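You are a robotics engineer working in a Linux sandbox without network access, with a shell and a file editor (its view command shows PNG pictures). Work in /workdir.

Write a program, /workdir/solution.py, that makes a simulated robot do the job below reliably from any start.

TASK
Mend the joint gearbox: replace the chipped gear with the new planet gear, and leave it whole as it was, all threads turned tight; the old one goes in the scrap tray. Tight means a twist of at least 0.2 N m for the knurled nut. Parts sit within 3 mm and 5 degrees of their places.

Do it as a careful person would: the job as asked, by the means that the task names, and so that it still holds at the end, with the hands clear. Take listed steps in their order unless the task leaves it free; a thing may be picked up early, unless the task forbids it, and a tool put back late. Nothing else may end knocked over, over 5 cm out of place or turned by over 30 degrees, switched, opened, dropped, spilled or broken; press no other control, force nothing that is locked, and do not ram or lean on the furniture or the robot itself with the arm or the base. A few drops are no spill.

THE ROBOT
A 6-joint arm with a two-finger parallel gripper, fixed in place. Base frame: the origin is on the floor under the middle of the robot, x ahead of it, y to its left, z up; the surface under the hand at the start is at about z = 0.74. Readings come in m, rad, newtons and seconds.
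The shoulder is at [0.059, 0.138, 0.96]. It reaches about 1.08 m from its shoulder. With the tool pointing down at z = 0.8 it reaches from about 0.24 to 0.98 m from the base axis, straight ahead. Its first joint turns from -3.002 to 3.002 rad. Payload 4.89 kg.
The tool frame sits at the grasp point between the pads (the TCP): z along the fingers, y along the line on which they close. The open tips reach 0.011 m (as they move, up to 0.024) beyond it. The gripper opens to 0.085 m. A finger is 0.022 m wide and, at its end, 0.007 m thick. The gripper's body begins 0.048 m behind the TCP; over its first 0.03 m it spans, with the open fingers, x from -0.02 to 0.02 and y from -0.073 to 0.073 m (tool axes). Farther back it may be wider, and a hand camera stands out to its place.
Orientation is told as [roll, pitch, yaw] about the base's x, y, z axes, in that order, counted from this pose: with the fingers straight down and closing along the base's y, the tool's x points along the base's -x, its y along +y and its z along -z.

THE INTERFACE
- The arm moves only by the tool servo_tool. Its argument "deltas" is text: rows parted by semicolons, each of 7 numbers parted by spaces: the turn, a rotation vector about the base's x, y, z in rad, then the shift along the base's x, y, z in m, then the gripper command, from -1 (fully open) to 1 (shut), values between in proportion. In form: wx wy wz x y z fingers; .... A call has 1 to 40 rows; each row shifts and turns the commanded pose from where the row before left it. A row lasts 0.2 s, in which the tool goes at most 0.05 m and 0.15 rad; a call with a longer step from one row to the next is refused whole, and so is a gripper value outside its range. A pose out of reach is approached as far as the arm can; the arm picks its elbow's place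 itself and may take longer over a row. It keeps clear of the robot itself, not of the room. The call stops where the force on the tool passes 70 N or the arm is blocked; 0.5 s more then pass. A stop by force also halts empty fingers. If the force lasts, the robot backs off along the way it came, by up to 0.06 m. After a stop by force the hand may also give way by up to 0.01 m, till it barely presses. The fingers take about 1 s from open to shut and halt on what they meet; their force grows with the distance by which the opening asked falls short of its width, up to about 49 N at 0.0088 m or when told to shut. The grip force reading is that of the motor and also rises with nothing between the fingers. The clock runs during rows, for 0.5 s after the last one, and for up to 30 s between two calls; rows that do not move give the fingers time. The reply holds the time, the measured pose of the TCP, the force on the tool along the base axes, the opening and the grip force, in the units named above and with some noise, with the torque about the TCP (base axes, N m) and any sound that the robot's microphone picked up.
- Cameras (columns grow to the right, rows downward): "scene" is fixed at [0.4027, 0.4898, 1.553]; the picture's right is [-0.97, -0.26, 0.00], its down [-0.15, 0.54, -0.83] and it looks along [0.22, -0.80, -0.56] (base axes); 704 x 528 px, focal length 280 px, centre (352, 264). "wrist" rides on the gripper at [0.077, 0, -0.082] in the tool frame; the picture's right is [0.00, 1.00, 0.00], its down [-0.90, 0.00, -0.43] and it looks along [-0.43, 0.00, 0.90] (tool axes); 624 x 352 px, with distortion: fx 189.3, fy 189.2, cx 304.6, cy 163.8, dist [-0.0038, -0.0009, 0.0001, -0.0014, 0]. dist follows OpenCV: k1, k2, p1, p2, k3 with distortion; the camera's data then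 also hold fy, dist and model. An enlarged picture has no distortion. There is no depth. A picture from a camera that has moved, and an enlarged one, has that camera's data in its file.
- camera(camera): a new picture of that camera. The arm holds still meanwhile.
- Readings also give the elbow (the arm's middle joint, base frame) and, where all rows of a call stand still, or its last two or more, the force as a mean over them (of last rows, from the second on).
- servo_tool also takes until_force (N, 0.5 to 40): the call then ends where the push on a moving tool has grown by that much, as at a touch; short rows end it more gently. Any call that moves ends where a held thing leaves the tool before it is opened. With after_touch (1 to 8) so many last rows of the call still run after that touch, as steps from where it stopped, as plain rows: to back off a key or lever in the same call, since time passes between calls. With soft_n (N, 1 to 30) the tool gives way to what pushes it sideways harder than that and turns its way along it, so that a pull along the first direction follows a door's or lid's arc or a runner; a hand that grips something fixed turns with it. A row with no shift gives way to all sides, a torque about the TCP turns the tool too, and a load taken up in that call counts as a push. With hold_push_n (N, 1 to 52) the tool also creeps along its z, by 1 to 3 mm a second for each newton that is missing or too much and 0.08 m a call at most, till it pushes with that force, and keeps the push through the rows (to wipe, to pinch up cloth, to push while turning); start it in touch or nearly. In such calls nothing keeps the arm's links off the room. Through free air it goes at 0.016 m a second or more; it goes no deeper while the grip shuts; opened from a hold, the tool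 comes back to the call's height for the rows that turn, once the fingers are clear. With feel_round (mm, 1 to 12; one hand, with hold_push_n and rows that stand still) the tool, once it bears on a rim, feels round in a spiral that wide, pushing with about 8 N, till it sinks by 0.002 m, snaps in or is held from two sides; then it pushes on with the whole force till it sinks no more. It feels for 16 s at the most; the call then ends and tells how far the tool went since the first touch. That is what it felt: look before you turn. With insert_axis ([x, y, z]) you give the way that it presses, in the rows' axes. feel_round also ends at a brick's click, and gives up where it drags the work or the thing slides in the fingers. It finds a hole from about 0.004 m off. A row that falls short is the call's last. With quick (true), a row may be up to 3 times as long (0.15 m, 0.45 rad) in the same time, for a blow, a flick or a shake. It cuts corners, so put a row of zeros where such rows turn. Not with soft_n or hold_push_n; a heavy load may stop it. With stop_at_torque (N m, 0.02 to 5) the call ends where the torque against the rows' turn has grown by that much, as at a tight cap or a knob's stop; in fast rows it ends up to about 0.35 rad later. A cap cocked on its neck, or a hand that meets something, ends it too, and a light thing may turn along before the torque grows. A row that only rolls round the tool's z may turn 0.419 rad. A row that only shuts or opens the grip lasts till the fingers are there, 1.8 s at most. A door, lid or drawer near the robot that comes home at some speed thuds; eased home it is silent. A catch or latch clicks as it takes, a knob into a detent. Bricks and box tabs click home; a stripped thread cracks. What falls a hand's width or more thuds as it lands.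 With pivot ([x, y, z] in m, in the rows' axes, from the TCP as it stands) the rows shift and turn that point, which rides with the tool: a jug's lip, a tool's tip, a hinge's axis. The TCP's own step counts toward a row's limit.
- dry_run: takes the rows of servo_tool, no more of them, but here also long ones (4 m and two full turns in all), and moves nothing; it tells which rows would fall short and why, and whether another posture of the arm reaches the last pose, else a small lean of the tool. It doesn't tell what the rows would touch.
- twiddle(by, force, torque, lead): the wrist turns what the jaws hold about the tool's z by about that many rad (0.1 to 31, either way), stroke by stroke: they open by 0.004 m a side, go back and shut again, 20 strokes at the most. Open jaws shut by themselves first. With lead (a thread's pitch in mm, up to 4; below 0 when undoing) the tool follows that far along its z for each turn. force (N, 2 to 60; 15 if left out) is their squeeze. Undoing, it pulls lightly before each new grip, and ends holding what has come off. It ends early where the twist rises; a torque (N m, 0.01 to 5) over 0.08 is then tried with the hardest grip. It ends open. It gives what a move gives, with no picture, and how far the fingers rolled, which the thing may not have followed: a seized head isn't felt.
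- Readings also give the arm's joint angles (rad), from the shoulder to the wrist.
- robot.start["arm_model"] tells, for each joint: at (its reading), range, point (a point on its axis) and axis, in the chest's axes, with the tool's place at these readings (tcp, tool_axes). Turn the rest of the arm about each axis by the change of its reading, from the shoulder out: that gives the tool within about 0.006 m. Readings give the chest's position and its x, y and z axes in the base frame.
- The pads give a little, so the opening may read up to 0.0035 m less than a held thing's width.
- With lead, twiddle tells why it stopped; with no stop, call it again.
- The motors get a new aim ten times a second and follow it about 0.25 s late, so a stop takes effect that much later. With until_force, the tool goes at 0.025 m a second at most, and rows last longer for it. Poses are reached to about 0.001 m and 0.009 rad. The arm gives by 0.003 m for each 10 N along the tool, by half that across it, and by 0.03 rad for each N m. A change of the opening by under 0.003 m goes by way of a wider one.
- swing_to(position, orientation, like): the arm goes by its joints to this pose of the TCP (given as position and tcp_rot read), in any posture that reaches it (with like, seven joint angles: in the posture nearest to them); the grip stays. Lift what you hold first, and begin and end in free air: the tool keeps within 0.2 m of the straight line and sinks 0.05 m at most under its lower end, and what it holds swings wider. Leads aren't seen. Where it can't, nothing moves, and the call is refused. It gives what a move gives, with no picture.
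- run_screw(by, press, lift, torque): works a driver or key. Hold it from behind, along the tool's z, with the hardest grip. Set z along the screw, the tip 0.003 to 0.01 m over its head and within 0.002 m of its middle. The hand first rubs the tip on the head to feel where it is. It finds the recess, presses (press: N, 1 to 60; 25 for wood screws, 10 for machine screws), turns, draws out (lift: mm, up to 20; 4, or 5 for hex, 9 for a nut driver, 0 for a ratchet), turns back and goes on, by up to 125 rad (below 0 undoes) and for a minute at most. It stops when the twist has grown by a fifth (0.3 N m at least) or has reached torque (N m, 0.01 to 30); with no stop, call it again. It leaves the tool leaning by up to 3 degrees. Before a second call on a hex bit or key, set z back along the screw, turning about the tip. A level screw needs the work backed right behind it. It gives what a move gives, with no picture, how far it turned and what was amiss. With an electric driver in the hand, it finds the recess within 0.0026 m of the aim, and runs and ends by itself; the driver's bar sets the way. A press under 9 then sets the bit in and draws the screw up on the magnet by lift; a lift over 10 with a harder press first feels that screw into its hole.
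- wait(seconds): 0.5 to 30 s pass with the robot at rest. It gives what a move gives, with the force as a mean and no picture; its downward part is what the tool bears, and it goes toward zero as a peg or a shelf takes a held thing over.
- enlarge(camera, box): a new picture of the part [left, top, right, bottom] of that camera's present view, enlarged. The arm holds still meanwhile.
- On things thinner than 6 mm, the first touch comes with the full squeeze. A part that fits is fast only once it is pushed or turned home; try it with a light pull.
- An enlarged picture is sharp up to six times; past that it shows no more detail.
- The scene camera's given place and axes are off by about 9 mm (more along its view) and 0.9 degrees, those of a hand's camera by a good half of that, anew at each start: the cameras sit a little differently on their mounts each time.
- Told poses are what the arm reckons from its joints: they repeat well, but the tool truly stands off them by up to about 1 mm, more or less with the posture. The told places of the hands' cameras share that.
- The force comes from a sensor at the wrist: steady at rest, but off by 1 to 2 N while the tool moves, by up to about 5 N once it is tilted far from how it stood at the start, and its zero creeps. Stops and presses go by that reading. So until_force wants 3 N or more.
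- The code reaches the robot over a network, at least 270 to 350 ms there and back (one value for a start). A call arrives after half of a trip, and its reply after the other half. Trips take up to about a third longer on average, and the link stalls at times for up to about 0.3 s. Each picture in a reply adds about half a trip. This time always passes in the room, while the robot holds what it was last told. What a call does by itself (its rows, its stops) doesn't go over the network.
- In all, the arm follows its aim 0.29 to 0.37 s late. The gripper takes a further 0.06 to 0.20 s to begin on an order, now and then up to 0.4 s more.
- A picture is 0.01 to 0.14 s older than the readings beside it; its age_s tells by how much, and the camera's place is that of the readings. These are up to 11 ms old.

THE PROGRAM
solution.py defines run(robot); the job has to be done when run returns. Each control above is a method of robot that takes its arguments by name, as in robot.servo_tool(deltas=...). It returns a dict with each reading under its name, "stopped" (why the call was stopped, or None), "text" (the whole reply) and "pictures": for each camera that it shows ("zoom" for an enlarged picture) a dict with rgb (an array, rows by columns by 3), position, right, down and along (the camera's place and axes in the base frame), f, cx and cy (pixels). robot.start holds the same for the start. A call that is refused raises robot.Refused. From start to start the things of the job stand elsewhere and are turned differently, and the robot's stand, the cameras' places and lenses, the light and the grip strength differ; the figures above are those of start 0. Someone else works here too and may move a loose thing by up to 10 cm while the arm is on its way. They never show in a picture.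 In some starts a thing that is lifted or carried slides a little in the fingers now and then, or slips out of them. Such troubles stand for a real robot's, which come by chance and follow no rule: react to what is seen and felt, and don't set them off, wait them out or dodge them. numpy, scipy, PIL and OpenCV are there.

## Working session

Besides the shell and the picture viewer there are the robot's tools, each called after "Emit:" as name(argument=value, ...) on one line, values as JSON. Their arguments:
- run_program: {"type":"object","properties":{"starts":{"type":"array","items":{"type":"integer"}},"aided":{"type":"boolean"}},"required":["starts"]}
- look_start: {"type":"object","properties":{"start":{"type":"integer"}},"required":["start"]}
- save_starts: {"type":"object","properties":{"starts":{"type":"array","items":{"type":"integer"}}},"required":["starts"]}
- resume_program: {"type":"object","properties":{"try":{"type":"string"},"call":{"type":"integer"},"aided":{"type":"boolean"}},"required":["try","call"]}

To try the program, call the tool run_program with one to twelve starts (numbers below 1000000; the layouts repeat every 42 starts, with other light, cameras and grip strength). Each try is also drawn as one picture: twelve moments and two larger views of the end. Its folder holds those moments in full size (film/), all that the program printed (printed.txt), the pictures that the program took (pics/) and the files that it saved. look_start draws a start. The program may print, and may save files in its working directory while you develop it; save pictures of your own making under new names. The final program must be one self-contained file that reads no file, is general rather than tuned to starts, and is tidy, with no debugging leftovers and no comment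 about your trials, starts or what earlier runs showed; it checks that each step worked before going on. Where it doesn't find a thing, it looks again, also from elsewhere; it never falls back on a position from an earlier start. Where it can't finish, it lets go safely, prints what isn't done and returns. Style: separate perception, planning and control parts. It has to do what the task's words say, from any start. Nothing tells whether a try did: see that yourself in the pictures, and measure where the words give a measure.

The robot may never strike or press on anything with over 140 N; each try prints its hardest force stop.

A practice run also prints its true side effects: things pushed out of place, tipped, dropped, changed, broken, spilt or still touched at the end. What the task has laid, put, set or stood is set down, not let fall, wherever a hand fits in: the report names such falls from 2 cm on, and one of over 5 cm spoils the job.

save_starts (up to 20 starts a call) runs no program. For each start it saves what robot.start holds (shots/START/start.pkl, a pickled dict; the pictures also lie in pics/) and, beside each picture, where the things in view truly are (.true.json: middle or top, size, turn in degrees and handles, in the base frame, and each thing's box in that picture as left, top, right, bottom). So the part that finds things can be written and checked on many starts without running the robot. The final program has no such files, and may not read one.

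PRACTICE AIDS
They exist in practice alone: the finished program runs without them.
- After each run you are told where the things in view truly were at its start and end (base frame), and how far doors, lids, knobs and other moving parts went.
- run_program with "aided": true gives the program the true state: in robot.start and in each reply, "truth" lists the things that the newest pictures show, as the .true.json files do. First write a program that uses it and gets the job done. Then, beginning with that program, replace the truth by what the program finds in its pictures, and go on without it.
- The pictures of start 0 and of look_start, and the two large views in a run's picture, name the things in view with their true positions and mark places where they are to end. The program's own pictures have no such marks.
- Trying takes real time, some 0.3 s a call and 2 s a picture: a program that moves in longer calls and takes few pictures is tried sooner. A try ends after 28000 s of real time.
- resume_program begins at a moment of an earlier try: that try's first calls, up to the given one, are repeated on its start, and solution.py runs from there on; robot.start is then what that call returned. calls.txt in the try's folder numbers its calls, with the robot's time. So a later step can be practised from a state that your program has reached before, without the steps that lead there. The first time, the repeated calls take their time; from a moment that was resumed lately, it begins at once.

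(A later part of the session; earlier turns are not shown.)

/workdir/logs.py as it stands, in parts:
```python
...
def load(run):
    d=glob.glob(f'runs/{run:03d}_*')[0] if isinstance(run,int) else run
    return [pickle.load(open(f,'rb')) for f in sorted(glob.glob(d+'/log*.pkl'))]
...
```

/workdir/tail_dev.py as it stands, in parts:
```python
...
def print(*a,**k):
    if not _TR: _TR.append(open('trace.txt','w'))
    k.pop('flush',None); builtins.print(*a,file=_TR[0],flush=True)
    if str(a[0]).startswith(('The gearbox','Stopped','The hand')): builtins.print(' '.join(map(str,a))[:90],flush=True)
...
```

Emit:
run_program(starts=[30,31,32,33,34,35,36,37,38,39,40,41])

```text
start 30: the program ran to its end; ended at 909 s after 382 calls; force stops 0; side effects: none; picture: runs/026_start30/film.png
truly, at the start (base frame, m): sun gear middle [0.74, 0.127, 0.809], turned -90.0 degrees; planet gear middle [0.805, -0.022, 0.751], turned 50.0 degrees; planet gear middle [0.758, 0.096, 0.809], turned -75.0 degrees; planet gear middle [0.758, 0.159, 0.809], turned -75.0 degrees; ring gear middle [0.74, 0.128, 0.831], turned -90.0 degrees; bearing cover middle [0.757, 0.127, 0.843], turned -90.0 degrees; knurled nut middle [0.819, 0.127, 0.848], turned -90.0 degrees; knurled nut middle [0.7, 0.196, 0.848], turned -90.0 degrees; knurled nut middle [0.7, 0.059, 0.848], turned -90.0 degrees; chipped gear middle [0.704, 0.126, 0.809], turned -75.0 degrees; scrap top [0.665, -0.117, 0.744], turned 48.0 degrees
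truly, at the end (base frame, m): sun gear middle [0.74, 0.127, 0.809], turned -90.0 degrees; planet gear middle [0.704, 0.128, 0.809], turned 45.0 degrees; planet gear middle [0.758, 0.096, 0.809], turned -75.0 degrees; planet gear middle [0.758, 0.159, 0.809], turned -75.0 degrees; ring gear middle [0.74, 0.128, 0.831], turned -90.0 degrees; bearing cover middle [0.757, 0.128, 0.843], turned -90.0 degrees; knurled nut middle [0.819, 0.128, 0.848], turned -166.0 degrees; knurled nut middle [0.7, 0.196, 0.848], turned -176.0 degrees; knurled nut middle [0.701, 0.059, 0.848], turned -163.0 degrees; chipped gear middle [0.665, -0.118, 0.755], turned -74.0 degrees; scrap top [0.665, -0.117, 0.744], turned 48.0 degrees; scrap tray middle [0.665, -0.117, 0.755], turned 48.0 degrees
The gearbox is mended.

start 31: the program ran to its end; ended at 951 s after 412 calls; force stops 0; side effects: none; picture: runs/026_start31/film.png
truly, at the start (base frame, m): sun gear middle [0.64, 0.127, 0.809], turned -90.0 degrees; planet gear middle [0.533, -0.011, 0.751], turned -20.0 degrees; planet gear middle [0.658, 0.159, 0.809], turned -75.0 degrees; ring gear middle [0.64, 0.127, 0.831], turned -90.0 degrees; bearing cover middle [0.657, 0.127, 0.843], turned -90.0 degrees; knurled nut middle [0.719, 0.127, 0.848], turned -90.0 degrees; knurled nut middle [0.6, 0.196, 0.848], turned -90.0 degrees; knurled nut middle [0.6, 0.059, 0.848], turned -90.0 degrees; chipped gear middle [0.604, 0.126, 0.809], turned -75.0 degrees; scrap top [0.695, -0.074, 0.744], turned -174.0 degrees
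truly, at the end (base frame, m): sun gear middle [0.64, 0.127, 0.809], turned -90.0 degrees; planet gear middle [0.604, 0.128, 0.809], turned -105.0 degrees; planet gear middle [0.658, 0.096, 0.809], turned -75.0 degrees; planet gear middle [0.658, 0.159, 0.809], turned -75.0 degrees; ring gear middle [0.64, 0.128, 0.831], turned -90.0 degrees; bearing cover middle [0.657, 0.127, 0.843], turned -90.0 degrees; knurled nut middle [0.719, 0.128, 0.848], turned -175.0 degrees; knurled nut middle [0.6, 0.196, 0.848], turned 179.0 degrees; knurled nut middle [0.6, 0.059, 0.848], turned -160.0 degrees; chipped gear middle [0.695, -0.075, 0.755], turned -71.0 degrees; scrap top [0.695, -0.074, 0.744], turned -174.0 degrees; scrap tray middle [0.695, -0.074, 0.755], turned -174.0 degrees
The knurled nut: it slipped out of the fingers.
The gearbox is mended.

start 32: the program ran to its end; ended at 1077 s after 465 calls; force stops 0; side effects: none; picture: runs/026_start32/film.png
truly, at the start (base frame, m): sun gear middle [0.64, 0.077, 0.809], turned -90.0 degrees; planet gear middle [0.764, -0.019, 0.751], turned 69.0 degrees; planet gear middle [0.658, 0.046, 0.809], turned -75.0 degrees; planet gear middle [0.658, 0.109, 0.809], turned -75.0 degrees; ring gear middle [0.64, 0.077, 0.831], turned -90.0 degrees; bearing cover middle [0.657, 0.077, 0.843], turned -90.0 degrees; knurled nut middle [0.719, 0.077, 0.848], turned -90.0 degrees; knurled nut middle [0.6, 0.146, 0.848], turned -90.0 degrees; knurled nut middle [0.6, 0.009, 0.848], turned -90.0 degrees; chipped gear middle [0.604, 0.076, 0.809], turned -75.0 degrees; scrap top [0.635, -0.228, 0.744], turned -90.0 degrees
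truly, at the end (base frame, m): sun gear middle [0.64, 0.077, 0.809], turned -90.0 degrees; planet gear middle [0.604, 0.077, 0.809], turned 75.0 degrees; planet gear middle [0.658, 0.046, 0.809], turned -75.0 degrees; planet gear middle [0.658, 0.109, 0.809], turned -75.0 degrees; ring gear middle [0.64, 0.077, 0.831], turned -90.0 degrees; bearing cover middle [0.656, 0.077, 0.843], turned -90.0 degrees; knurled nut middle [0.719, 0.078, 0.848], turned 120.0 degrees; knurled nut middle [0.601, 0.146, 0.848], turned -174.0 degrees; knurled nut middle [0.601, 0.009, 0.848], turned -157.0 degrees; chipped gear middle [0.635, -0.229, 0.755], turned -75.0 degrees; scrap top [0.635, -0.228, 0.744], turned -90.0 degrees
The knurled nut: it slipped out of the fingers.
The gearbox is mended.

start 33: the program ran to its end; ended at 900 s after 394 calls; force stops 0; side effects: none; picture: runs/026_start33/film.png
truly, at the start (base frame, m): sun gear middle [0.64, 0.127, 0.809], turned -90.0 degrees; planet gear middle [0.435, 0.092, 0.751], turned 129.0 degrees; planet gear middle [0.658, 0.159, 0.809], turned -75.0 degrees; ring gear middle [0.64, 0.127, 0.831], turned -90.0 degrees; bearing cover middle [0.657, 0.127, 0.843], turned -90.0 degrees; knurled nut middle [0.719, 0.127, 0.848], turned -90.0 degrees; knurled nut middle [0.6, 0.196, 0.848], turned -90.0 degrees; knurled nut middle [0.6, 0.059, 0.848], turned -90.0 degrees; chipped gear middle [0.604, 0.126, 0.809], turned -75.0 degrees; scrap top [0.694, -0.03, 0.744], turned -29.0 degrees
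truly, at the end (base frame, m): sun gear middle [0.64, 0.127, 0.809], turned -90.0 degrees; planet gear middle [0.604, 0.128, 0.809], turned 135.0 degrees; planet gear middle [0.658, 0.096, 0.809], turned -75.0 degrees; planet gear middle [0.658, 0.159, 0.809], turned -75.0 degrees; ring gear middle [0.64, 0.128, 0.831], turned -90.0 degrees; bearing cover middle [0.657, 0.128, 0.843], turned -90.0 degrees; knurled nut middle [0.719, 0.128, 0.848], turned -168.0 degrees; knurled nut middle [0.6, 0.196, 0.848], turned -180.0 degrees; knurled nut middle [0.601, 0.059, 0.848], turned -166.0 degrees; chipped gear middle [0.695, -0.031, 0.755], turned -71.0 degrees; scrap top [0.694, -0.03, 0.744], turned -29.0 degrees; scrap tray middle [0.694, -0.03, 0.755], turned -29.0 degrees
The gearbox is mended.

start 34: the program ran to its end; ended at 902 s after 386 calls; force stops 0; side effects: none; picture: runs/026_start34/film.png
truly, at the start (base frame, m): planet gear middle [0.75, 0.219, 0.751], turned 150.0 degrees; planet gear middle [0.658, 0.096, 0.809], turned -75.0 degrees; planet gear middle [0.658, 0.159, 0.809], turned -75.0 degrees; ring gear middle [0.64, 0.127, 0.831], turned -90.0 degrees; bearing cover middle [0.657, 0.127, 0.843], turned -90.0 degrees; knurled nut middle [0.719, 0.127, 0.848], turned -90.0 degrees; knurled nut middle [0.6, 0.196, 0.848], turned -90.0 degrees; knurled nut middle [0.6, 0.059, 0.848], turned -90.0 degrees; chipped gear middle [0.604, 0.126, 0.809], turned -75.0 degrees; scrap top [0.693, -0.065, 0.744], turned 170.0 degrees; scrap tray middle [0.693, -0.065, 0.755], turned 170.0 degrees
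truly, at the end (base frame, m): sun gear middle [0.64, 0.127, 0.809], turned -90.0 degrees; planet gear middle [0.604, 0.127, 0.809], turned 165.0 degrees; planet gear middle [0.658, 0.096, 0.809], turned -75.0 degrees; planet gear middle [0.658, 0.159, 0.809], turned -75.0 degrees; ring gear middle [0.64, 0.127, 0.831], turned -90.0 degrees; bearing cover middle [0.657, 0.127, 0.843], turned -90.0 degrees; knurled nut middle [0.719, 0.128, 0.848], turned -169.0 degrees; knurled nut middle [0.6, 0.196, 0.848], turned -179.0 degrees; knurled nut middle [0.601, 0.059, 0.848], turned -161.0 degrees; chipped gear middle [0.694, -0.066, 0.755], turned -74.0 degrees; scrap top [0.693, -0.065, 0.744], turned 170.0 degrees; scrap tray middle [0.693, -0.065, 0.755], turned 170.0 degrees
The gearbox is mended.

start 35: the program ran to its end; ended at 913 s after 387 calls; force stops 0; side effects: none; picture: runs/026_start35/film.png
truly, at the start (base frame, m): sun gear middle [0.64, 0.077, 0.809], turned -90.0 degrees; planet gear middle [0.684, -0.119, 0.751], turned 103.0 degrees; planet gear middle [0.658, 0.109, 0.809], turned -75.0 degrees; ring gear middle [0.64, 0.077, 0.831], turned -90.0 degrees; bearing cover middle [0.657, 0.077, 0.843], turned -90.0 degrees; knurled nut middle [0.719, 0.077, 0.848], turned -90.0 degrees; knurled nut middle [0.6, 0.146, 0.848], turned -90.0 degrees; knurled nut middle [0.6, 0.009, 0.848], turned -90.0 degrees; chipped gear middle [0.604, 0.076, 0.809], turned -75.0 degrees; scrap top [0.484, -0.085, 0.744], turned -47.0 degrees; scrap tray middle [0.484, -0.085, 0.755], turned -47.0 degrees
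truly, at the end (base frame, m): sun gear middle [0.64, 0.077, 0.809], turned -90.0 degrees; planet gear middle [0.604, 0.077, 0.809], turned 106.0 degrees; planet gear middle [0.658, 0.046, 0.809], turned -75.0 degrees; planet gear middle [0.658, 0.109, 0.809], turned -75.0 degrees; ring gear middle [0.64, 0.077, 0.831], turned -90.0 degrees; bearing cover middle [0.657, 0.077, 0.843], turned -90.0 degrees; knurled nut middle [0.719, 0.078, 0.848], turned -165.0 degrees; knurled nut middle [0.601, 0.146, 0.848], turned -171.0 degrees; knurled nut middle [0.601, 0.009, 0.848], turned -155.0 degrees; chipped gear middle [0.484, -0.086, 0.755], turned -74.0 degrees; scrap top [0.484, -0.085, 0.744], turned -47.0 degrees; scrap tray middle [0.484, -0.085, 0.755], turned -47.0 degrees
The gearbox is mended.

start 36: the program ran to its end; ended at 916 s after 395 calls; force stops 0; side effects: none; picture: runs/026_start36/film.png
truly, at the start (base frame, m): planet gear middle [0.742, 0.062, 0.751], turned 114.0 degrees; planet gear middle [0.658, 0.259, 0.809], turned -75.0 degrees; ring gear middle [0.64, 0.227, 0.831], turned -90.0 degrees; bearing cover middle [0.657, 0.227, 0.843], turned -90.0 degrees; knurled nut middle [0.719, 0.227, 0.848], turned -90.0 degrees; knurled nut middle [0.6, 0.296, 0.848], turned -90.0 degrees; knurled nut middle [0.6, 0.159, 0.848], turned -90.0 degrees; chipped gear middle [0.604, 0.226, 0.809], turned -75.0 degrees; scrap top [0.528, 0.045, 0.744], turned 8.0 degrees
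truly, at the end (base frame, m): sun gear middle [0.64, 0.227, 0.809], turned -90.0 degrees; planet gear middle [0.604, 0.228, 0.809], turned 105.0 degrees; planet gear middle [0.658, 0.196, 0.809], turned -75.0 degrees; planet gear middle [0.658, 0.259, 0.809], turned -75.0 degrees; ring gear middle [0.64, 0.227, 0.831], turned -90.0 degrees; bearing cover middle [0.657, 0.227, 0.843], turned -90.0 degrees; knurled nut middle [0.719, 0.227, 0.848], turned 179.0 degrees; knurled nut middle [0.601, 0.296, 0.848], turned 172.0 degrees; knurled nut middle [0.6, 0.159, 0.848], turned -178.0 degrees; chipped gear middle [0.527, 0.044, 0.755], turned -74.0 degrees; scrap top [0.528, 0.045, 0.744], turned 8.0 degrees; scrap tray middle [0.528, 0.045, 0.755], turned 8.0 degrees; leaflet middle [0.865, 0.342, 0.873], turned -86.0 degrees
The gearbox is mended.

start 37: the program ran to its end; ended at 891 s after 383 calls; force stops 0; side effects: none; picture: runs/026_start37/film.png
truly, at the start (base frame, m): sun gear middle [0.74, 0.227, 0.809], turned -90.0 degrees; planet gear middle [0.847, -0.007, 0.751], turned 119.0 degrees; planet gear middle [0.758, 0.259, 0.809], turned -75.0 degrees; ring gear middle [0.74, 0.227, 0.831], turned -90.0 degrees; bearing cover middle [0.757, 0.227, 0.843], turned -90.0 degrees; knurled nut middle [0.819, 0.227, 0.848], turned -90.0 degrees; knurled nut middle [0.7, 0.296, 0.848], turned -90.0 degrees; knurled nut middle [0.7, 0.159, 0.848], turned -90.0 degrees; chipped gear middle [0.704, 0.226, 0.809], turned -75.0 degrees; scrap top [0.633, 0.028, 0.744], turned -112.0 degrees
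truly, at the end (base frame, m): sun gear middle [0.74, 0.227, 0.809], turned -90.0 degrees; planet gear middle [0.704, 0.227, 0.809], turned 105.0 degrees; planet gear middle [0.758, 0.196, 0.809], turned -75.0 degrees; planet gear middle [0.758, 0.259, 0.809], turned -75.0 degrees; ring gear middle [0.74, 0.227, 0.831], turned -90.0 degrees; bearing cover middle [0.757, 0.227, 0.843], turned -90.0 degrees; knurled nut middle [0.819, 0.228, 0.848], turned -180.0 degrees; knurled nut middle [0.7, 0.296, 0.848], turned 173.0 degrees; knurled nut middle [0.7, 0.159, 0.848], turned -173.0 degrees; chipped gear middle [0.633, 0.027, 0.755], turned -74.0 degrees; scrap top [0.633, 0.028, 0.744], turned -112.0 degrees; scrap tray middle [0.633, 0.028, 0.755], turned -112.0 degrees
The gearbox is mended.

start 38: the program ran to its end; ended at 754 s after 287 calls; force stops 0; side effects: none; picture: runs/026_start38/film.png
truly, at the start (base frame, m): sun gear middle [0.74, 0.127, 0.809], turned -90.0 degrees; planet gear middle [0.789, -0.03, 0.751], turned -78.0 degrees; planet gear middle [0.758, 0.159, 0.809], turned -75.0 degrees; ring gear middle [0.74, 0.127, 0.831], turned -90.0 degrees; bearing cover middle [0.757, 0.127, 0.843], turned -90.0 degrees; knurled nut middle [0.819, 0.127, 0.848], turned -90.0 degrees; knurled nut middle [0.7, 0.196, 0.848], turned -90.0 degrees; knurled nut middle [0.7, 0.059, 0.848], turned -90.0 degrees; chipped gear middle [0.704, 0.126, 0.809], turned -75.0 degrees; scrap top [0.735, -0.178, 0.744], turned -90.0 degrees
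truly, at the end (base frame, m): sun gear middle [0.74, 0.127, 0.809], turned -90.0 degrees; planet gear middle [0.704, 0.127, 0.809], turned -75.0 degrees; planet gear middle [0.758, 0.096, 0.809], turned -75.0 degrees; planet gear middle [0.758, 0.159, 0.809], turned -75.0 degrees; ring gear middle [0.74, 0.128, 0.831], turned -90.0 degrees; bearing cover middle [0.704, 0.537, 0.751], turned -88.0 degrees; knurled nut middle [0.756, 0.311, 0.748], turned -126.0 degrees; knurled nut middle [0.657, 0.276, 0.748], turned -133.0 degrees; knurled nut middle [0.657, -0.02, 0.748], turned -118.0 degrees; chipped gear middle [0.735, -0.179, 0.755], turned -74.0 degrees; scrap top [0.735, -0.178, 0.744], turned -90.0 degrees; leaflet middle [0.991, 0.144, 0.873], turned -86.0 degrees
Stopped: the bearing cover is nowhere to be seen. Not done: put back the bearing cover; put back nut 1 and turn it tight; put back nut 2 and turn it tight; put back nut 3 and turn it tight.

start 39: the program ran to its end; ended at 903 s after 388 calls; force stops 0; side effects: none; picture: runs/026_start39/film.png
truly, at the start (base frame, m): sun gear middle [0.64, 0.277, 0.809], turned -90.0 degrees; planet gear middle [0.614, 0.422, 0.751], turned 28.0 degrees; planet gear middle [0.658, 0.246, 0.809], turned -75.0 degrees; planet gear middle [0.658, 0.309, 0.809], turned -75.0 degrees; ring gear middle [0.64, 0.277, 0.831], turned -90.0 degrees; bearing cover middle [0.657, 0.277, 0.843], turned -90.0 degrees; knurled nut middle [0.719, 0.277, 0.848], turned -90.0 degrees; knurled nut middle [0.6, 0.346, 0.848], turned -90.0 degrees; knurled nut middle [0.6, 0.209, 0.848], turned -90.0 degrees; chipped gear middle [0.604, 0.276, 0.809], turned -75.0 degrees; scrap top [0.528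, 0.054, 0.744], turned -41.0 degrees; scrap tray middle [0.528, 0.054, 0.755], turned -41.0 degrees
truly, at the end (base frame, m): sun gear middle [0.64, 0.277, 0.809], turned -90.0 degrees; planet gear middle [0.604, 0.278, 0.809], turned 15.0 degrees; planet gear middle [0.658, 0.246, 0.809], turned -75.0 degrees; planet gear middle [0.658, 0.309, 0.809], turned -75.0 degrees; ring gear middle [0.64, 0.277, 0.831], turned -90.0 degrees; bearing cover middle [0.656, 0.277, 0.843], turned -90.0 degrees; knurled nut middle [0.719, 0.277, 0.848], turned 179.0 degrees; knurled nut middle [0.601, 0.346, 0.848], turned 167.0 degrees; knurled nut middle [0.6, 0.209, 0.848], turned -177.0 degrees; chipped gear middle [0.528, 0.053, 0.755], turned -76.0 degrees; scrap top [0.528, 0.054, 0.744], turned -41.0 degrees; scrap tray middle [0.528, 0.054, 0.755], turned -41.0 degrees
The gearbox is mended.

start 40: the program ran to its end; ended at 891 s after 393 calls; force stops 0; side effects: none; picture: runs/026_start40/film.png
truly, at the start (base frame, m): sun gear middle [0.74, 0.077, 0.809], turned -90.0 degrees; planet gear middle [0.716, -0.085, 0.751], turned -156.0 degrees; planet gear middle [0.758, 0.046, 0.809], turned -75.0 degrees; ring gear middle [0.74, 0.077, 0.831], turned -90.0 degrees; bearing cover middle [0.757, 0.077, 0.843], turned -90.0 degrees; knurled nut middle [0.819, 0.077, 0.848], turned -90.0 degrees; knurled nut middle [0.7, 0.146, 0.848], turned -90.0 degrees; knurled nut middle [0.7, 0.009, 0.848], turned -90.0 degrees; chipped gear middle [0.704, 0.076, 0.809], turned -75.0 degrees; scrap top [0.735, -0.228, 0.744], turned -90.0 degrees; scrap tray middle [0.735, -0.228, 0.755], turned -90.0 degrees
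truly, at the end (base frame, m): sun gear middle [0.74, 0.077, 0.809], turned -90.0 degrees; planet gear middle [0.704, 0.078, 0.809], turned -165.0 degrees; planet gear middle [0.758, 0.046, 0.809], turned -75.0 degrees; planet gear middle [0.758, 0.109, 0.809], turned -75.0 degrees; ring gear middle [0.74, 0.077, 0.831], turned -90.0 degrees; bearing cover middle [0.757, 0.077, 0.843], turned -90.0 degrees; knurled nut middle [0.819, 0.077, 0.848], turned -164.0 degrees; knurled nut middle [0.7, 0.146, 0.848], turned -171.0 degrees; knurled nut middle [0.7, 0.009, 0.848], turned -158.0 degrees; chipped gear middle [0.735, -0.229, 0.755], turned -68.0 degrees; scrap top [0.735, -0.228, 0.744], turned -90.0 degrees
The gearbox is mended.

start 41: the program ran to its end; ended at 871 s after 381 calls; force stops 0; side effects: none; picture: runs/026_start41/film.png
truly, at the start (base frame, m): sun gear middle [0.79, 0.177, 0.809], turned -90.0 degrees; planet gear middle [0.748, 0.312, 0.751], turned -58.0 degrees; ring gear middle [0.79, 0.178, 0.831], turned -90.0 degrees; bearing cover middle [0.807, 0.177, 0.843], turned -90.0 degrees; knurled nut middle [0.869, 0.177, 0.848], turned -90.0 degrees; knurled nut middle [0.75, 0.246, 0.848], turned -90.0 degrees; knurled nut middle [0.75, 0.109, 0.848], turned -90.0 degrees; chipped gear middle [0.754, 0.176, 0.809], turned -75.0 degrees; scrap top [0.722, -0.019, 0.744], turned 152.0 degrees; scrap tray middle [0.722, -0.019, 0.755], turned 152.0 degrees
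truly, at the end (base frame, m): sun gear middle [0.79, 0.177, 0.809], turned -90.0 degrees; planet gear middle [0.754, 0.178, 0.809], turned -15.0 degrees; planet gear middle [0.808, 0.146, 0.809], turned -75.0 degrees; planet gear middle [0.808, 0.209, 0.809], turned -75.0 degrees; ring gear middle [0.79, 0.177, 0.831], turned -90.0 degrees; bearing cover middle [0.807, 0.177, 0.843], turned -90.0 degrees; knurled nut middle [0.869, 0.177, 0.848], turned -172.0 degrees; knurled nut middle [0.75, 0.246, 0.848], turned 177.0 degrees; knurled nut middle [0.75, 0.109, 0.848], turned -167.0 degrees; chipped gear middle [0.722, -0.02, 0.755], turned -75.0 degrees; scrap top [0.722, -0.019, 0.744], turned 152.0 degrees; scrap tray middle [0.722, -0.019, 0.755], turned 152.0 degrees
The gearbox is mended.
```

View /workdir/runs/026_start38/film.png

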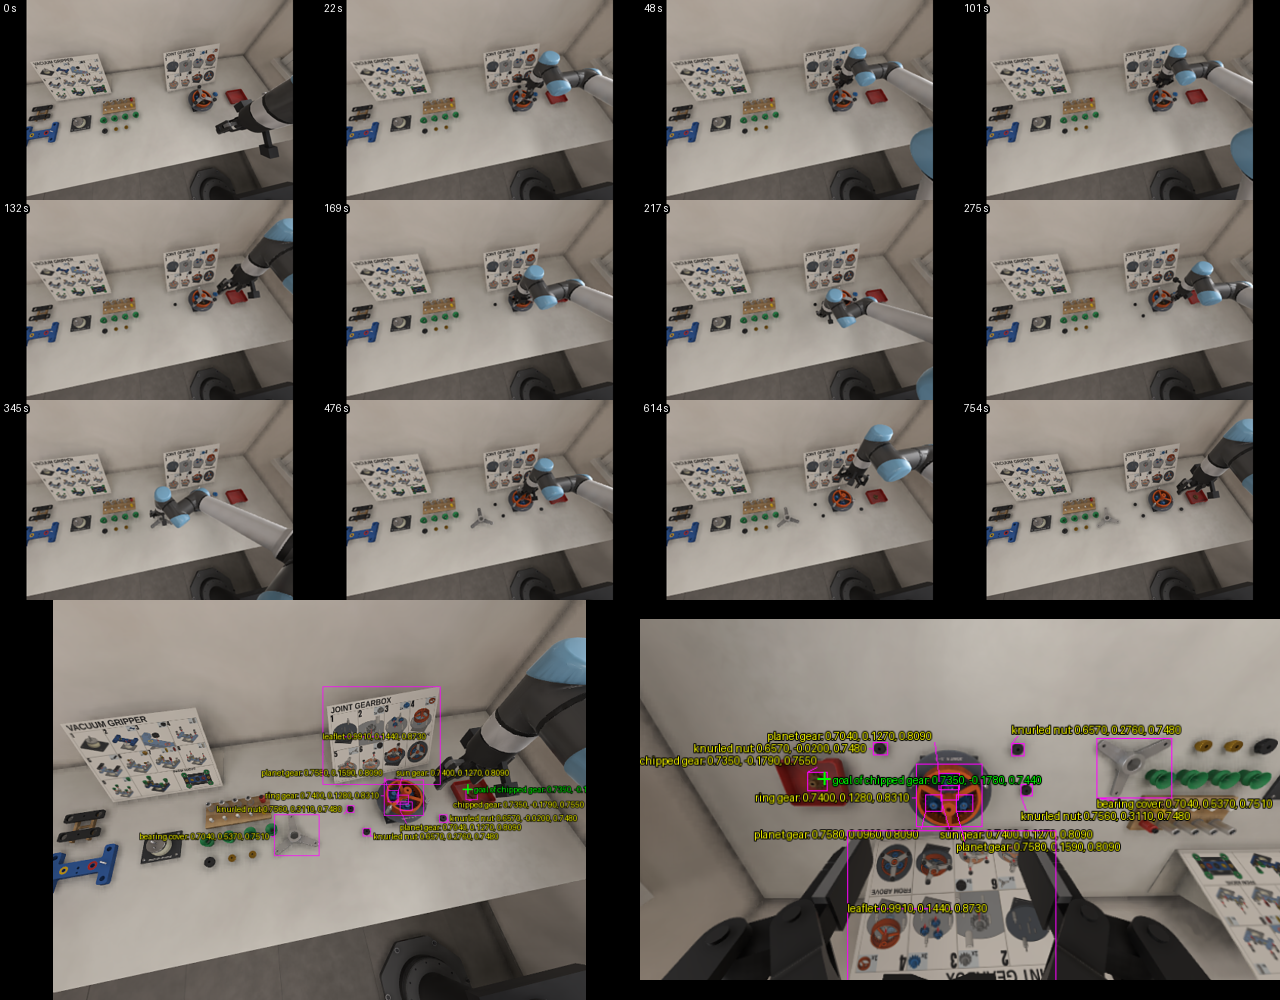

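```bash
cd /workdir; tail -75 runs/026_start38/calls.txt | tr '\n' ';'; echo; ls runs/026_start38/pics | grep png | tr '\n' ' '; echo; python3 - <<'EOF'
import glob,json,numpy as np
for f in sorted(glob.glob('runs/026_start38/pics/*.json'))[-42:]:
    j=json.load(open(f))
    print(f.split('/')[-1], np.round(j['position'],3), np.round(j['along'],2), round(j['f']))
EOF
```

```text
213 478.8 s enlarge;214 480.8 s servo_tool;215 483.7 s servo_tool;216 485.3 s servo_tool;217 485.5 s enlarge;218 487.7 s servo_tool;219 488.9 s servo_tool;220 492.1 s servo_tool;221 492.4 s enlarge;222 495.3 s servo_tool;223 495.6 s enlarge;224 498.7 s servo_tool;225 499.0 s enlarge;226 512.0 s servo_tool;227 512.3 s enlarge;228 516.0 s servo_tool;229 516.2 s enlarge;230 520.3 s servo_tool;231 520.6 s enlarge;232 533.5 s servo_tool;233 533.7 s enlarge;234 536.2 s servo_tool;235 536.5 s enlarge;236 539.8 s servo_tool;237 540.1 s enlarge;238 551.6 s servo_tool;239 551.9 s enlarge;240 555.2 s servo_tool;241 555.5 s enlarge;242 567.9 s servo_tool;243 568.2 s enlarge;244 571.8 s servo_tool;245 572.0 s enlarge;246 575.3 s servo_tool;247 575.6 s enlarge;248 590.5 s servo_tool;249 590.8 s enlarge;250 593.9 s servo_tool;251 594.2 s enlarge;252 613.6 s servo_tool;253 613.9 s enlarge;254 617.0 s servo_tool;255 617.3 s enlarge;256 640.3 s servo_tool;257 640.6 s enlarge;258 643.9 s servo_tool;259 644.2 s enlarge;260 664.2 s servo_tool;261 664.5 s enlarge;262 667.6 s servo_tool;263 667.9 s enlarge;264 671.2 s servo_tool;265 671.5 s enlarge;266 682.9 s servo_tool;267 683.2 s enlarge;268 686.1 s servo_tool;269 686.4 s enlarge;270 689.7 s servo_tool;271 690.0 s enlarge;272 703.5 s servo_tool;273 703.8 s enlarge;274 706.2 s servo_tool;275 706.5 s enlarge;276 709.8 s servo_tool;277 710.0 s enlarge;278 723.0 s servo_tool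;279 723.3 s enlarge;280 726.6 s servo_tool;281 726.9 s enlarge;282 740.8 s servo_tool;283 741.1 s enlarge;284 745.2 s servo_tool;285 749.0 s servo_tool;286 750.2 s servo_tool;287 754.0 s servo_tool;
000_scene.png 000_wrist.png 002_zoom.png 003_zoom.png 005_zoom.png 008_zoom.png 011_zoom.png 013_zoom.png 016_zoom.png 018_zoom.png 021_zoom.png 024_zoom.png 025_zoom.png 027_zoom.png 028_zoom.png 029_zoom.png 032_zoom.png 036_zoom.png 076_zoom.png 079_zoom.png 116_zoom.png 120_zoom.png 154_zoom.png 157_zoom.png 172_zoom.png 175_zoom.png 189_zoom.png 192_zoom.png 200_zoom.png 208_zoom.png 209_zoom.png 212_zoom.png 216_zoom.png 224_zoom.png 230_zoom.png 233_zoom.png 238_zoom.png 246_zoom.png 253_zoom.png 257_zoom.png 261_zoom.png 263_zoom.png 265_zoom.png 268_zoom.png 270_zoom.png 272_zoom.png 274_zoom.png 276_zoom.png 279_zoom.png 281_zoom.png 283_zoom.png 285_zoom.png 288_zoom.png 290_zoom.png 292_zoom.png 294_zoom.png 297_zoom.png 299_zoom.png 301_zoom.png 303_zoom.png 306_zoom.png 308_zoom.png 310_zoom.png 312_zoom.png 314_zoom.png 316_zoom.png 319_zoom.png 321_zoom.png 323_zoom.png 325_zoom.png 327_zoom.png 330_zoom.png 
209_zoom.json [ 0.679 -0.177  0.912] [ 0.43  0.   -0.9 ] 182
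212_zoom.json [0.694 0.128 0.981] [ 0.43 -0.   -0.9 ] 569
216_zoom.json [ 0.713 -0.029  0.892] [ 0.43 -0.   -0.9 ] 882
224_zoom.json [0.629 0.125 0.951] [ 0.43  0.02 -0.9 ] 827
230_zoom.json [0.628 0.127 0.95 ] [ 0.43  0.   -0.9 ] 882
233_zoom.json [0.693 0.128 0.981] [ 0.43  0.   -0.9 ] 569
238_zoom.json [0.471 0.16  0.92 ] [ 0.43 -0.   -0.9 ] 400
246_zoom.json [0.662 0.128 1.011] [ 0.43 -0.   -0.9 ] 350
253_zoom.json [0.662 0.128 0.982] [ 0.43  0.   -0.9 ] 402
257_zoom.json [0.584 0.44  0.889] [ 0.43  0.   -0.9 ] 383
261_zoom.json [0.553 0.128 1.172] [ 0.43 -0.01 -0.9 ] 182
263_zoom.json [ 0.674 -0.196  1.005] [ 0.33  0.27 -0.9 ] 380
265_zoom.json [ 0.772 -0.213  1.005] [-0.22  0.37 -0.9 ] 383
268_zoom.json [0.694 0.129 1.132] [ 0.43  0.   -0.9 ] 182
270_zoom.json [ 0.69  -0.201  1.005] [ 0.33  0.28 -0.9 ] 380
272_zoom.json [ 0.787 -0.219  1.005] [-0.22  0.37 -0.9 ] 383
274_zoom.json [ 0.624 -0.042  1.153] [ 0.43  0.   -0.9 ] 182
276_zoom.json [ 0.676 -0.163  1.006] [ 0.33  0.28 -0.9 ] 383
279_zoom.json [ 0.774 -0.18   1.005] [-0.22  0.37 -0.9 ] 383
281_zoom.json [ 0.614 -0.224  1.006] [ 0.34  0.26 -0.9 ] 383
283_zoom.json [ 0.71  -0.246  1.005] [-0.2   0.38 -0.9 ] 383
285_zoom.json [0.623 0.298 1.152] [ 0.43 -0.   -0.9 ] 182
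288_zoom.json [ 0.686 -0.166  1.006] [ 0.33  0.28 -0.9 ] 383
290_zoom.json [ 0.783 -0.182  1.006] [-0.22  0.37 -0.9 ] 383
292_zoom.json [0.759 0.254 1.105] [-0.19 -0.39 -0.9 ] 394
294_zoom.json [0.664 0.23  1.104] [ 0.35 -0.25 -0.9 ] 394
297_zoom.json [0.673 0.21  1.104] [ 0.33 -0.28 -0.9 ] 392
299_zoom.json [0.674 0.112 1.104] [ 0.33  0.27 -0.91] 392
301_zoom.json [0.755 0.278 1.103] [-0.19 -0.39 -0.9 ] 392
303_zoom.json [0.658 0.254 1.103] [ 0.35 -0.25 -0.9 ] 392
306_zoom.json [0.554 0.127 1.172] [ 0.43 -0.   -0.9 ] 182
308_zoom.json [ 0.677 -0.204  1.006] [ 0.33  0.28 -0.9 ] 383
310_zoom.json [ 0.775 -0.22   1.006] [-0.22  0.37 -0.9 ] 383
312_zoom.json [0.694 0.128 1.132] [ 0.43 -0.   -0.9 ] 182
314_zoom.json [ 0.687 -0.175  1.005] [ 0.33  0.28 -0.9 ] 380
316_zoom.json [ 0.785 -0.192  1.005] [-0.22  0.37 -0.9 ] 383
319_zoom.json [ 0.624 -0.042  1.152] [ 0.43 -0.   -0.9 ] 182
321_zoom.json [ 0.678 -0.16   1.004] [ 0.33  0.28 -0.9 ] 380
323_zoom.json [ 0.776 -0.177  1.005] [-0.22  0.37 -0.9 ] 380
325_zoom.json [ 0.613 -0.221  1.005] [ 0.34  0.26 -0.9 ] 383
327_zoom.json [ 0.71  -0.243  1.005] [-0.2   0.38 -0.9 ] 383
330_zoom.json [0.624 0.298 1.152] [ 0.43 -0.   -0.9 ] 182
```

```bash
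cd /workdir && cat src/c_find.py
```

```text
def yaw_seeds(shape, pose, spread):
    """The pose, turned about its own axis by steps that are fine enough for its teeth or arms."""
    step = min(shape.period / 5, 0.004 / shape.radius) or 1.0
    count = int(min(spread, shape.period / 2) / step + 0.5)
    return [pose @ Pose.upright(np.zeros(3), k * step) for k in range(-count, count + 1)]


def best_fit(fits):
    return max(fits, key=lambda fit: fit.support)


def fit_standing(view, shape, guess, reach, spread, play=0.0005, hidden_by=()):
    """A part that stands upright within `reach` and `spread` of the guess, and within `play` of its level."""
    pose = search_poses(view, shape, yaw_seeds(shape, guess, spread), reach, hidden_by)[0]
    return refine_pose([view], shape, pose, [0.004, 0.004, play, 0, 0, 0.1 * bool(shape.period)], hidden_by)


def fit_held(view, shape, guess):
    """A part between the pads, which may have slid along them or swivelled between them."""
    axes = view.tool.R
    seeds = yaw_seeds(shape, guess, 0.002 / shape.radius)
    pose = search_poses(view, shape, seeds, 0.008, axes=axes.T[[0, 2]])[0]
    return refine_pose([view], shape, pose, [0.003, 0.001, 0.003, 0.005, 0.04, 0.06], frame=axes)


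def attitudes(shape, yaw):
    """Sets of axes spread over the ways in which a part may lie: a small one may topple, a large one only lean."""
    step, steepest = (np.pi / 8, np.pi) if shape.waist else (0.25, 0.75)
    count = round(shape.period * shape.radius / 0.004) if shape.waist else 12
    spins = [turn(UP * (yaw + wrap(k * shape.period / count, shape.period))) for k in range(count)]
    leans = [turn(heading(angle) * tilt) for tilt in np.arange(0, steepest + 0.01, step)
             for angle in np.linspace(0, 2 * np.pi, max(1, round(2 * np.pi * np.sin(tilt) / step)), endpoint=False)]
    return [lean @ spin for lean in leans for spin in spins]


def fit_fallen(views, shape, places, yaw, reach):
    """A part that lies in any way near one of some places, from two pictures taken from different sides."""
    leeway = [0.006] * 3 + [0.15] * 3
    seeds = [shape.resting(axes, place) for place in places for axes in attitudes(shape, yaw)]
    fits = []
    for first, second in (views, views[::-1]):
        for pose in search_poses(first, shape, seeds, reach)[:6]:
            pose = refine_pose([first], shape, pose, leeway).pose
            ray = unit(shape.middle(pose) - first.camera.p)
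            pose = search_poses(second, shape, [pose], 0.02, axes=np.array([ray, 0 * ray]))[0]
            fits.append(refine_pose(views, shape, pose, leeway))
    return refine_pose(views, shape, best_fit(fits).pose, leeway)


def calibrate_mount(views, hub):
    """The camera's error on its mount, and the pose of the ring's hub, from pictures of that hub."""
    leeway = np.array([0.005] * 3 + [0.012] * 3 + [0.01, 0.01, 0.004])
    values = np.zeros(9)
    marks = []
    for view in views:
        ray = hub.apply(UP * RING_HUB.height) - view.camera.p
        guesses = [hub.shifted(unit(ray) * depth) for depth in (-0.014, -0.005, 0.004, 0.012)]
        fit = best_fit(fit_standing(view, RING_HUB, guess, 0.016, 0, play=0.006) for guess in guesses)
        if fit.support > 0.6:
            edges = visible_edges(view, RING_HUB, fit.pose)
            targets, steps = nearest_edges(view, edges, fit.pose, 3)
            weights = np.clip(steps / 0.08, 0, 1) / (view.pixels_per_metre(fit.pose.p) * MM * np.sqrt(len(steps)))
            marks.append((view, edges, targets, weights))

    def misses(trial):
        error, pose = trial[:6] * leeway[:6], hub.shifted(trial[6:] * leeway[6:])
        return [np.sum((view.project(pose.apply(edges.points), view.camera_for(error)) - targets) * edges.normals, 1)
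                * weights for view, edges, targets, weights in marks]

    for _ in range(3):
        values = least_squares(lambda trial: np.concatenate([*misses(trial), 0.1 * trial]), values).x
        scatter = [np.linalg.norm(miss) * MM for miss in misses(values)]
        if len(marks) < 6 or max(scatter) < 0.4 * MM:
            break
        marks.pop(int(np.argmax(scatter)))
    if len(marks) < 5 or max(scatter) > 0.8 * MM:
        return None
    return values[:6] * leeway[:6], hub.shifted(values[6:] * leeway[6:])


def colour_mask(view, colour):
    """The pixels of one colour, judged against the colour of the table, or with 'any' all that shows edges."""
    rgb = cv2.GaussianBlur(view.rgb, (0, 0), 1.0) + 4
    clear = view.hand_mask == 0
    if colour == 'any':
        levels = np.log(rgb + 0.1 * np.median(rgb))
        slope = np.hypot(cv2.Sobel(levels, -1, 1, 0), cv2.Sobel(levels, -1, 0, 1)).max(-1) / 8
        edges = slope > max(0.022, 4 * np.median(slope[clear]))
        return cv2.morphologyEx((edges & clear).astype(np.uint8), cv2.MORPH_CLOSE, np.ones((5, 5), np.uint8))
    tint = np.median(rgb[clear] / rgb[clear].mean(-1, keepdims=True), 0)
    red, green, blue = cv2.split((rgb / tint).astype(np.float32))
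    total = red + green + blue
    warmth, hue = (red - blue) / total, (green - blue) / np.maximum(red - blue, 1)
    if colour == 'dark':
        surround = cv2.medianBlur(np.clip(total / 3, 0, 255).astype(np.uint8), 41) * 3.0
        mask = (total < 0.55 * surround) & (np.abs(warmth) < 0.15)
    else:
        mask = {'blue': warmth < -0.17,
                'red': (warmth > 0.25) & (hue < 0.13),
                'orange': (warmth > 0.28) & (hue > 0.15) & (hue < 0.46),
                'brown': (warmth > 0.15) & (hue > 0.46) & (hue < 0.8)}[colour]
    return cv2.morphologyEx((mask & clear).astype(np.uint8), cv2.MORPH_CLOSE, np.ones((3, 3), np.uint8))


def blobs(view, colour, level, known=()):
    """The outlines of the blobs of a colour, as they would lie on a level, less what the known solids cover."""
    mask = colour_mask(view, colour) * (cv2.dilate(view.draw(known), np.ones((3, 3), np.uint8)) == 0)
    if colour == 'any':
        mask = cv2.medianBlur(mask, 13)     # leaves out the thin fringes of the known things
    outlines = cv2.findContours(mask, cv2.RETR_EXTERNAL, cv2.CHAIN_APPROX_NONE)[0]
    return [view.cast(outline[:, 0], level)[:, :2].astype(np.float32) for outline in outlines if len(outline) > 5]


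def spots(view, shape, level, known=()):
    """Where blobs of a part's colour and about its size stand on a level."""
    circles = [cv2.minEnclosingCircle(blob) for blob in blobs(view, shape.colour, level + shape.height / 2, known)]
    return [at_height(middle, level) for middle, radius in circles if 0.5 < radius / shape.radius < 1.9]


def gearbox_spot(view, table):
    """The middle of the largest cluster of orange, which the ring gear shows between the cover's arms."""
    patches = [(blob.mean(0), cv2.contourArea(blob)) for blob in blobs(view, RING.colour, table + COVER_LEVEL)]
    patches = [(middle, area) for middle, area in patches if np.linalg.norm(middle) < REACH]
    clusters = [[patch for patch in patches if flat_distance(patch[0], middle) < 0.11] for middle, _ in patches]
    middles, areas = zip(*max(clusters, key=lambda c: sum(area for _, area in c), default=[((0, 0), 0)]))
    return at_height(np.average(middles, 0, areas), table) if sum(areas) > 0.002 else None


def bare_table(view, centre, known):
    """Points on the table round a centre, and how far each is from anything else or from the table's edge."""
    cell = 0.004
    line = np.arange(-0.48, 0.481, cell)
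    points = centre + np.stack([*np.meshgrid(line, line), np.zeros((len(line),) * 2)], -1)
    pixels = view.project(points)
    taken = view.draw(known, colour_mask(view, 'any') | view.hand_mask)
    bare = (view.contains(pixels) & ~view.covered(taken, pixels)).astype(np.uint8)
    bare = cv2.morphologyEx(np.pad(bare[1:-1, 1:-1], 1), cv2.MORPH_OPEN, np.ones((5, 5), np.uint8))
    labels = cv2.connectedComponents(bare, connectivity=4)[1]
    near = (np.linalg.norm(points - centre, axis=-1) < 0.25) & (bare > 0)
    table = labels == np.bincount(labels[near], minlength=1).argmax()
    room = cv2.distanceTransform((table & (bare > 0)).astype(np.uint8), cv2.DIST_L2, 5) * cell
    return points.reshape(-1, 3), room.ravel()
```

```bash
cd /workdir && sed -n 1,234p src/a_geom.py
```

```text
"""Mends the joint gearbox: swaps its chipped planet gear for the new one and closes it again.

The file has five parts: geometry, perception, planning, control, and the job that uses them.
Lengths are in metres and angles in radians, in the robot's base frame unless said otherwise.
"""
from dataclasses import dataclass, field
from functools import lru_cache
from itertools import product

import cv2
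import numpy as np
from scipy.ndimage import map_coordinates
from scipy.optimize import least_squares
from scipy.spatial.transform import Rotation

# ======================================================================================
# Geometry: poses, and the shapes of the parts and of the hand
# ======================================================================================

MM = 0.001
UP = np.array([0.0, 0.0, 1.0])
THIRD = 2 * np.pi / 3
TOOL_DOWN = np.diag([-1.0, 1.0, -1.0])


def turn(vector):
    return Rotation.from_rotvec(vector).as_matrix()


def turn_between(start, end):
    """The rotation vector that takes one set of axes to another."""
    return Rotation.from_matrix(end @ start.T).as_rotvec()


def wrap(angle, period=2 * np.pi):
    return (angle + period / 2) % period - period / 2


def heading(angle):
    return np.array([np.cos(angle), np.sin(angle), 0.0])


def bearing(vector):
    return np.arctan2(vector[1], vector[0])


def unit(vector):
    return vector / np.linalg.norm(vector)


def flat_distance(a, b):
    return np.hypot(a[0] - b[0], a[1] - b[1])


def at_height(point, z):
    return np.array([point[0], point[1], z])


@dataclass
class Pose:
    """A place and a set of axes. A part's place is the middle of its underside."""
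    p: np.ndarray
    R: np.ndarray

    @staticmethod
    def upright(p, yaw=0.0):
        return Pose(np.array(p, float), turn(UP * yaw))

    @staticmethod
    def tool(p, yaw=0.0, pitch=0.0):
        return Pose(np.array(p, float), turn(UP * yaw) @ turn([0, pitch, 0]) @ TOOL_DOWN)

    def __matmul__(self, other):
        return Pose(self.p + self.R @ other.p, self.R @ other.R)

    def inverse(self):
        return Pose(-self.R.T @ self.p, self.R.T)

    def apply(self, points):
        return np.asarray(points) @ self.R.T + self.p

    def shifted(self, shift):
        return Pose(self.p + shift, self.R)

    @property
    def yaw(self):
        return np.arctan2(self.R[1, 0] - self.R[0, 1], self.R[0, 0] + self.R[1, 1])

    @property
    def tool_yaw(self):
        return np.arctan2(-self.R[0, 1], self.R[1, 1])

    @property
    def tilt(self):
        return np.arccos(np.clip(self.R[2, 2], -1, 1))


def poses_between(start, goal, spin, count):
    """Even steps from one pose to another, the last included, that turn by `spin` about the vertical."""
    lean = turn_between(turn(UP * spin) @ start.R, goal.R)
    return [Pose(start.p + share * (goal.p - start.p), turn(share * lean) @ turn(UP * share * spin) @ start.R)
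            for share in np.arange(1, count + 1) / count]


def circle(radius, z, count=48, centre=(0, 0)):
    angles = np.arange(count) * 2 * np.pi / count
    return np.c_[centre[0] + radius * np.cos(angles), centre[1] + radius * np.sin(angles),
                 np.full(count, z)] * MM


def lathe(*profile, count=48):
    """The corners of a round solid, from (radius, height) pairs in mm."""
    return np.vstack([circle(radius, z, count) for radius, z in profile])


def mirrored(*corners):
    """Corners given in mm, with their mirror images across the x-z plane."""
    corners = np.array(corners, float) * MM
    return np.vstack([corners, corners * [1, -1, 1]])


def around(points, count):
    return [points @ turn(UP * 2 * np.pi * k / count).T for k in range(count)]


def slab(plan, bottom, top):
    """The corners of a plate, from one half of its plan in mm."""
    return mirrored(*[(x, y, z) for x, y in plan for z in (bottom, top)])


def filled(solids):
    """Points all through some convex solids."""
    shares = np.linspace(0, 1, 9)[:, None, None]
    clouds = []
    for solid in solids:
        corners = solid[::1 + len(solid) // 24]
        first, second = np.triu_indices(len(corners), 1)
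        clouds.append((corners[first] * shares + corners[second] * (1 - shares)).reshape(-1, 3))
    return np.unique(np.round(np.vstack(clouds) / MM), axis=0) * MM


@dataclass
class Mark:
    """A line on a part's face. Its channel is higher on its left (sign 1), lower (-1) or either (0)."""
    points: np.ndarray
    channel: str
    sign: int
    side: int       # 1 on top, -1 underneath


def hole(radius, z, channel, sign, centre=(0, 0)):
    points, side = circle(radius, z, 40, centre), 1 if z > 0 else -1
    return Mark(np.vstack([points, points[:1]])[::side], channel, sign, side)


@dataclass(eq=False)
class Shape:
    """A kind of part: convex solids whose outline shows in a channel, and how it is gripped."""
    name: str
    colour: str
    channel: str
    sign: int                   # 1 if it is higher in that channel than what lies round it, -1 if lower, else 0
    solids: list
    rims: list = field(default_factory=list)    # like solids, but hollow, so that they hide nothing
    marks: list = field(default_factory=list)
    period: float = 0.0         # the turn after which it looks the same
    grip_width: float = 0.0
    grip_height: float = 0.0    # of the finger tips over its underside
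    mesh_depth: float = 0.0     # over this last stretch of its way home it has to be turned right too
    waist: tuple = None         # the height and width at which a small part is gripped when it has toppled
    thread: float = 0.0         # this last stretch of its way home is screwed
    sure_fit: float = 0.65      # the support above which a fit is no chance likeness

    def __post_init__(self):
        self.bulk = self.solids + self.rims
        corners = np.vstack(self.bulk)
        self.radius = np.hypot(corners[:, 0], corners[:, 1]).max()
        self.height = corners[:, 2].max()
        self.cloud = filled(self.bulk)

    def middle(self, pose):
        return pose.apply(UP * self.height / 2)

    def resting(self, axes, place):
        """The pose in which it lies on a place, turned in a given way."""
        p = place - axes @ UP * self.height / 2
        return Pose(at_height(p, place[2] - (self.cloud @ axes[2]).min()), axes)


def gear_shape(name, colour, channel):
    flank = [(14, 2), (16.5, 2.3), (18, 2.1), (19.6, 1.3), (20.9, 0.35)]
    tooth = np.vstack([slab(flank, 0, 7.5), mirrored((14, 0.8, 8.8), (19, 0.5, 8.8))])
    body = [lathe((15, 0), (15, 8), (14.2, 8.8)), lathe((7.4, 8.8), (7.4, 21.7), (6.6, 22.5))]
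    marks = [hole(3.3, 21.1, 'light', -1), hole(3.3, 0, 'light', -1)]
    return Shape(name, colour, channel, 1, body + around(tooth, 12), marks=marks, period=np.pi / 6,
                 grip_width=0.015, grip_height=0.012, mesh_depth=0.014, waist=(0.004, 0.0405), sure_fit=0.5)


def ring_shape():
    hub = lathe((13.8, 26), (13.8, 65), (13, 66))
    spokes = around(slab([(10, 5.5), (48, 5.5)], 26, 31.8), 3)
    rim = lathe((62.5, 0), (63.8, 1.5), (63.8, 31), (63, 31.8), count=72)
    return Shape('ring gear', 'orange', 'orange', 1, [hub, *spokes], rims=[rim], marks=[hole(4.3, 65, 'light', -1)],
                 period=THIRD, grip_width=0.028, grip_height=0.04, mesh_depth=0.016)


def cover_shape():
    arm = slab([(15, 14), (82, 11), (85, 10.3), (87.4, 8.5), (89, 5.8), (89.5, 3)], 0, 7.7)
    marks = [hole(3.6, 8, 'light', 0, 79 * heading(k * THIRD)) for k in range(3)]
    marks += [hole(14.8, 22.6, 'light', 0), hole(23.6, 22.6, 'light', 0)]
    return Shape('bearing cover', 'any', 'light', 0, [lathe((24, 0), (24, 22.2)), *around(arm, 3)], marks=marks,
                 period=THIRD, grip_width=0.048, grip_height=0.011, mesh_depth=0.025)


def nut_shape():
    ribs = around(slab([(11.5, 1.5), (12.9, 0.2)], 7, 15), 18)
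    body = [lathe((11.9, 6), (11.9, 16)), lathe((7.5, 0), (7.5, 6))]
    marks = [hole(3.3, 16, 'light', -1), hole(3.3, 0, 'light', -1)]
    return Shape('knurled nut', 'dark', 'light', -1, body + ribs, marks=marks, period=np.pi / 9,
                 grip_width=0.0255, grip_height=0.003, waist=(0.011, 0.0255), thread=0.006)


def tray_shape():
    end = mirrored(*[(55 + radius * np.cos(angle), 45 + radius * np.sin(angle), z)
                     for radius, z in ((3.5, 0), (10, 28)) for angle in np.linspace(0, np.pi / 2, 4)])
    return Shape('scrap tray', 'red', 'orange', 1, [np.vstack(around(end, 2))], period=np.pi)


NEW_GEAR = gear_shape('planet gear', 'blue', 'blue')
OLD_GEAR = gear_shape('chipped gear', 'brown', 'orange')
RING = ring_shape()
COVER = cover_shape()
NUT = nut_shape()
TRAY = tray_shape()
```

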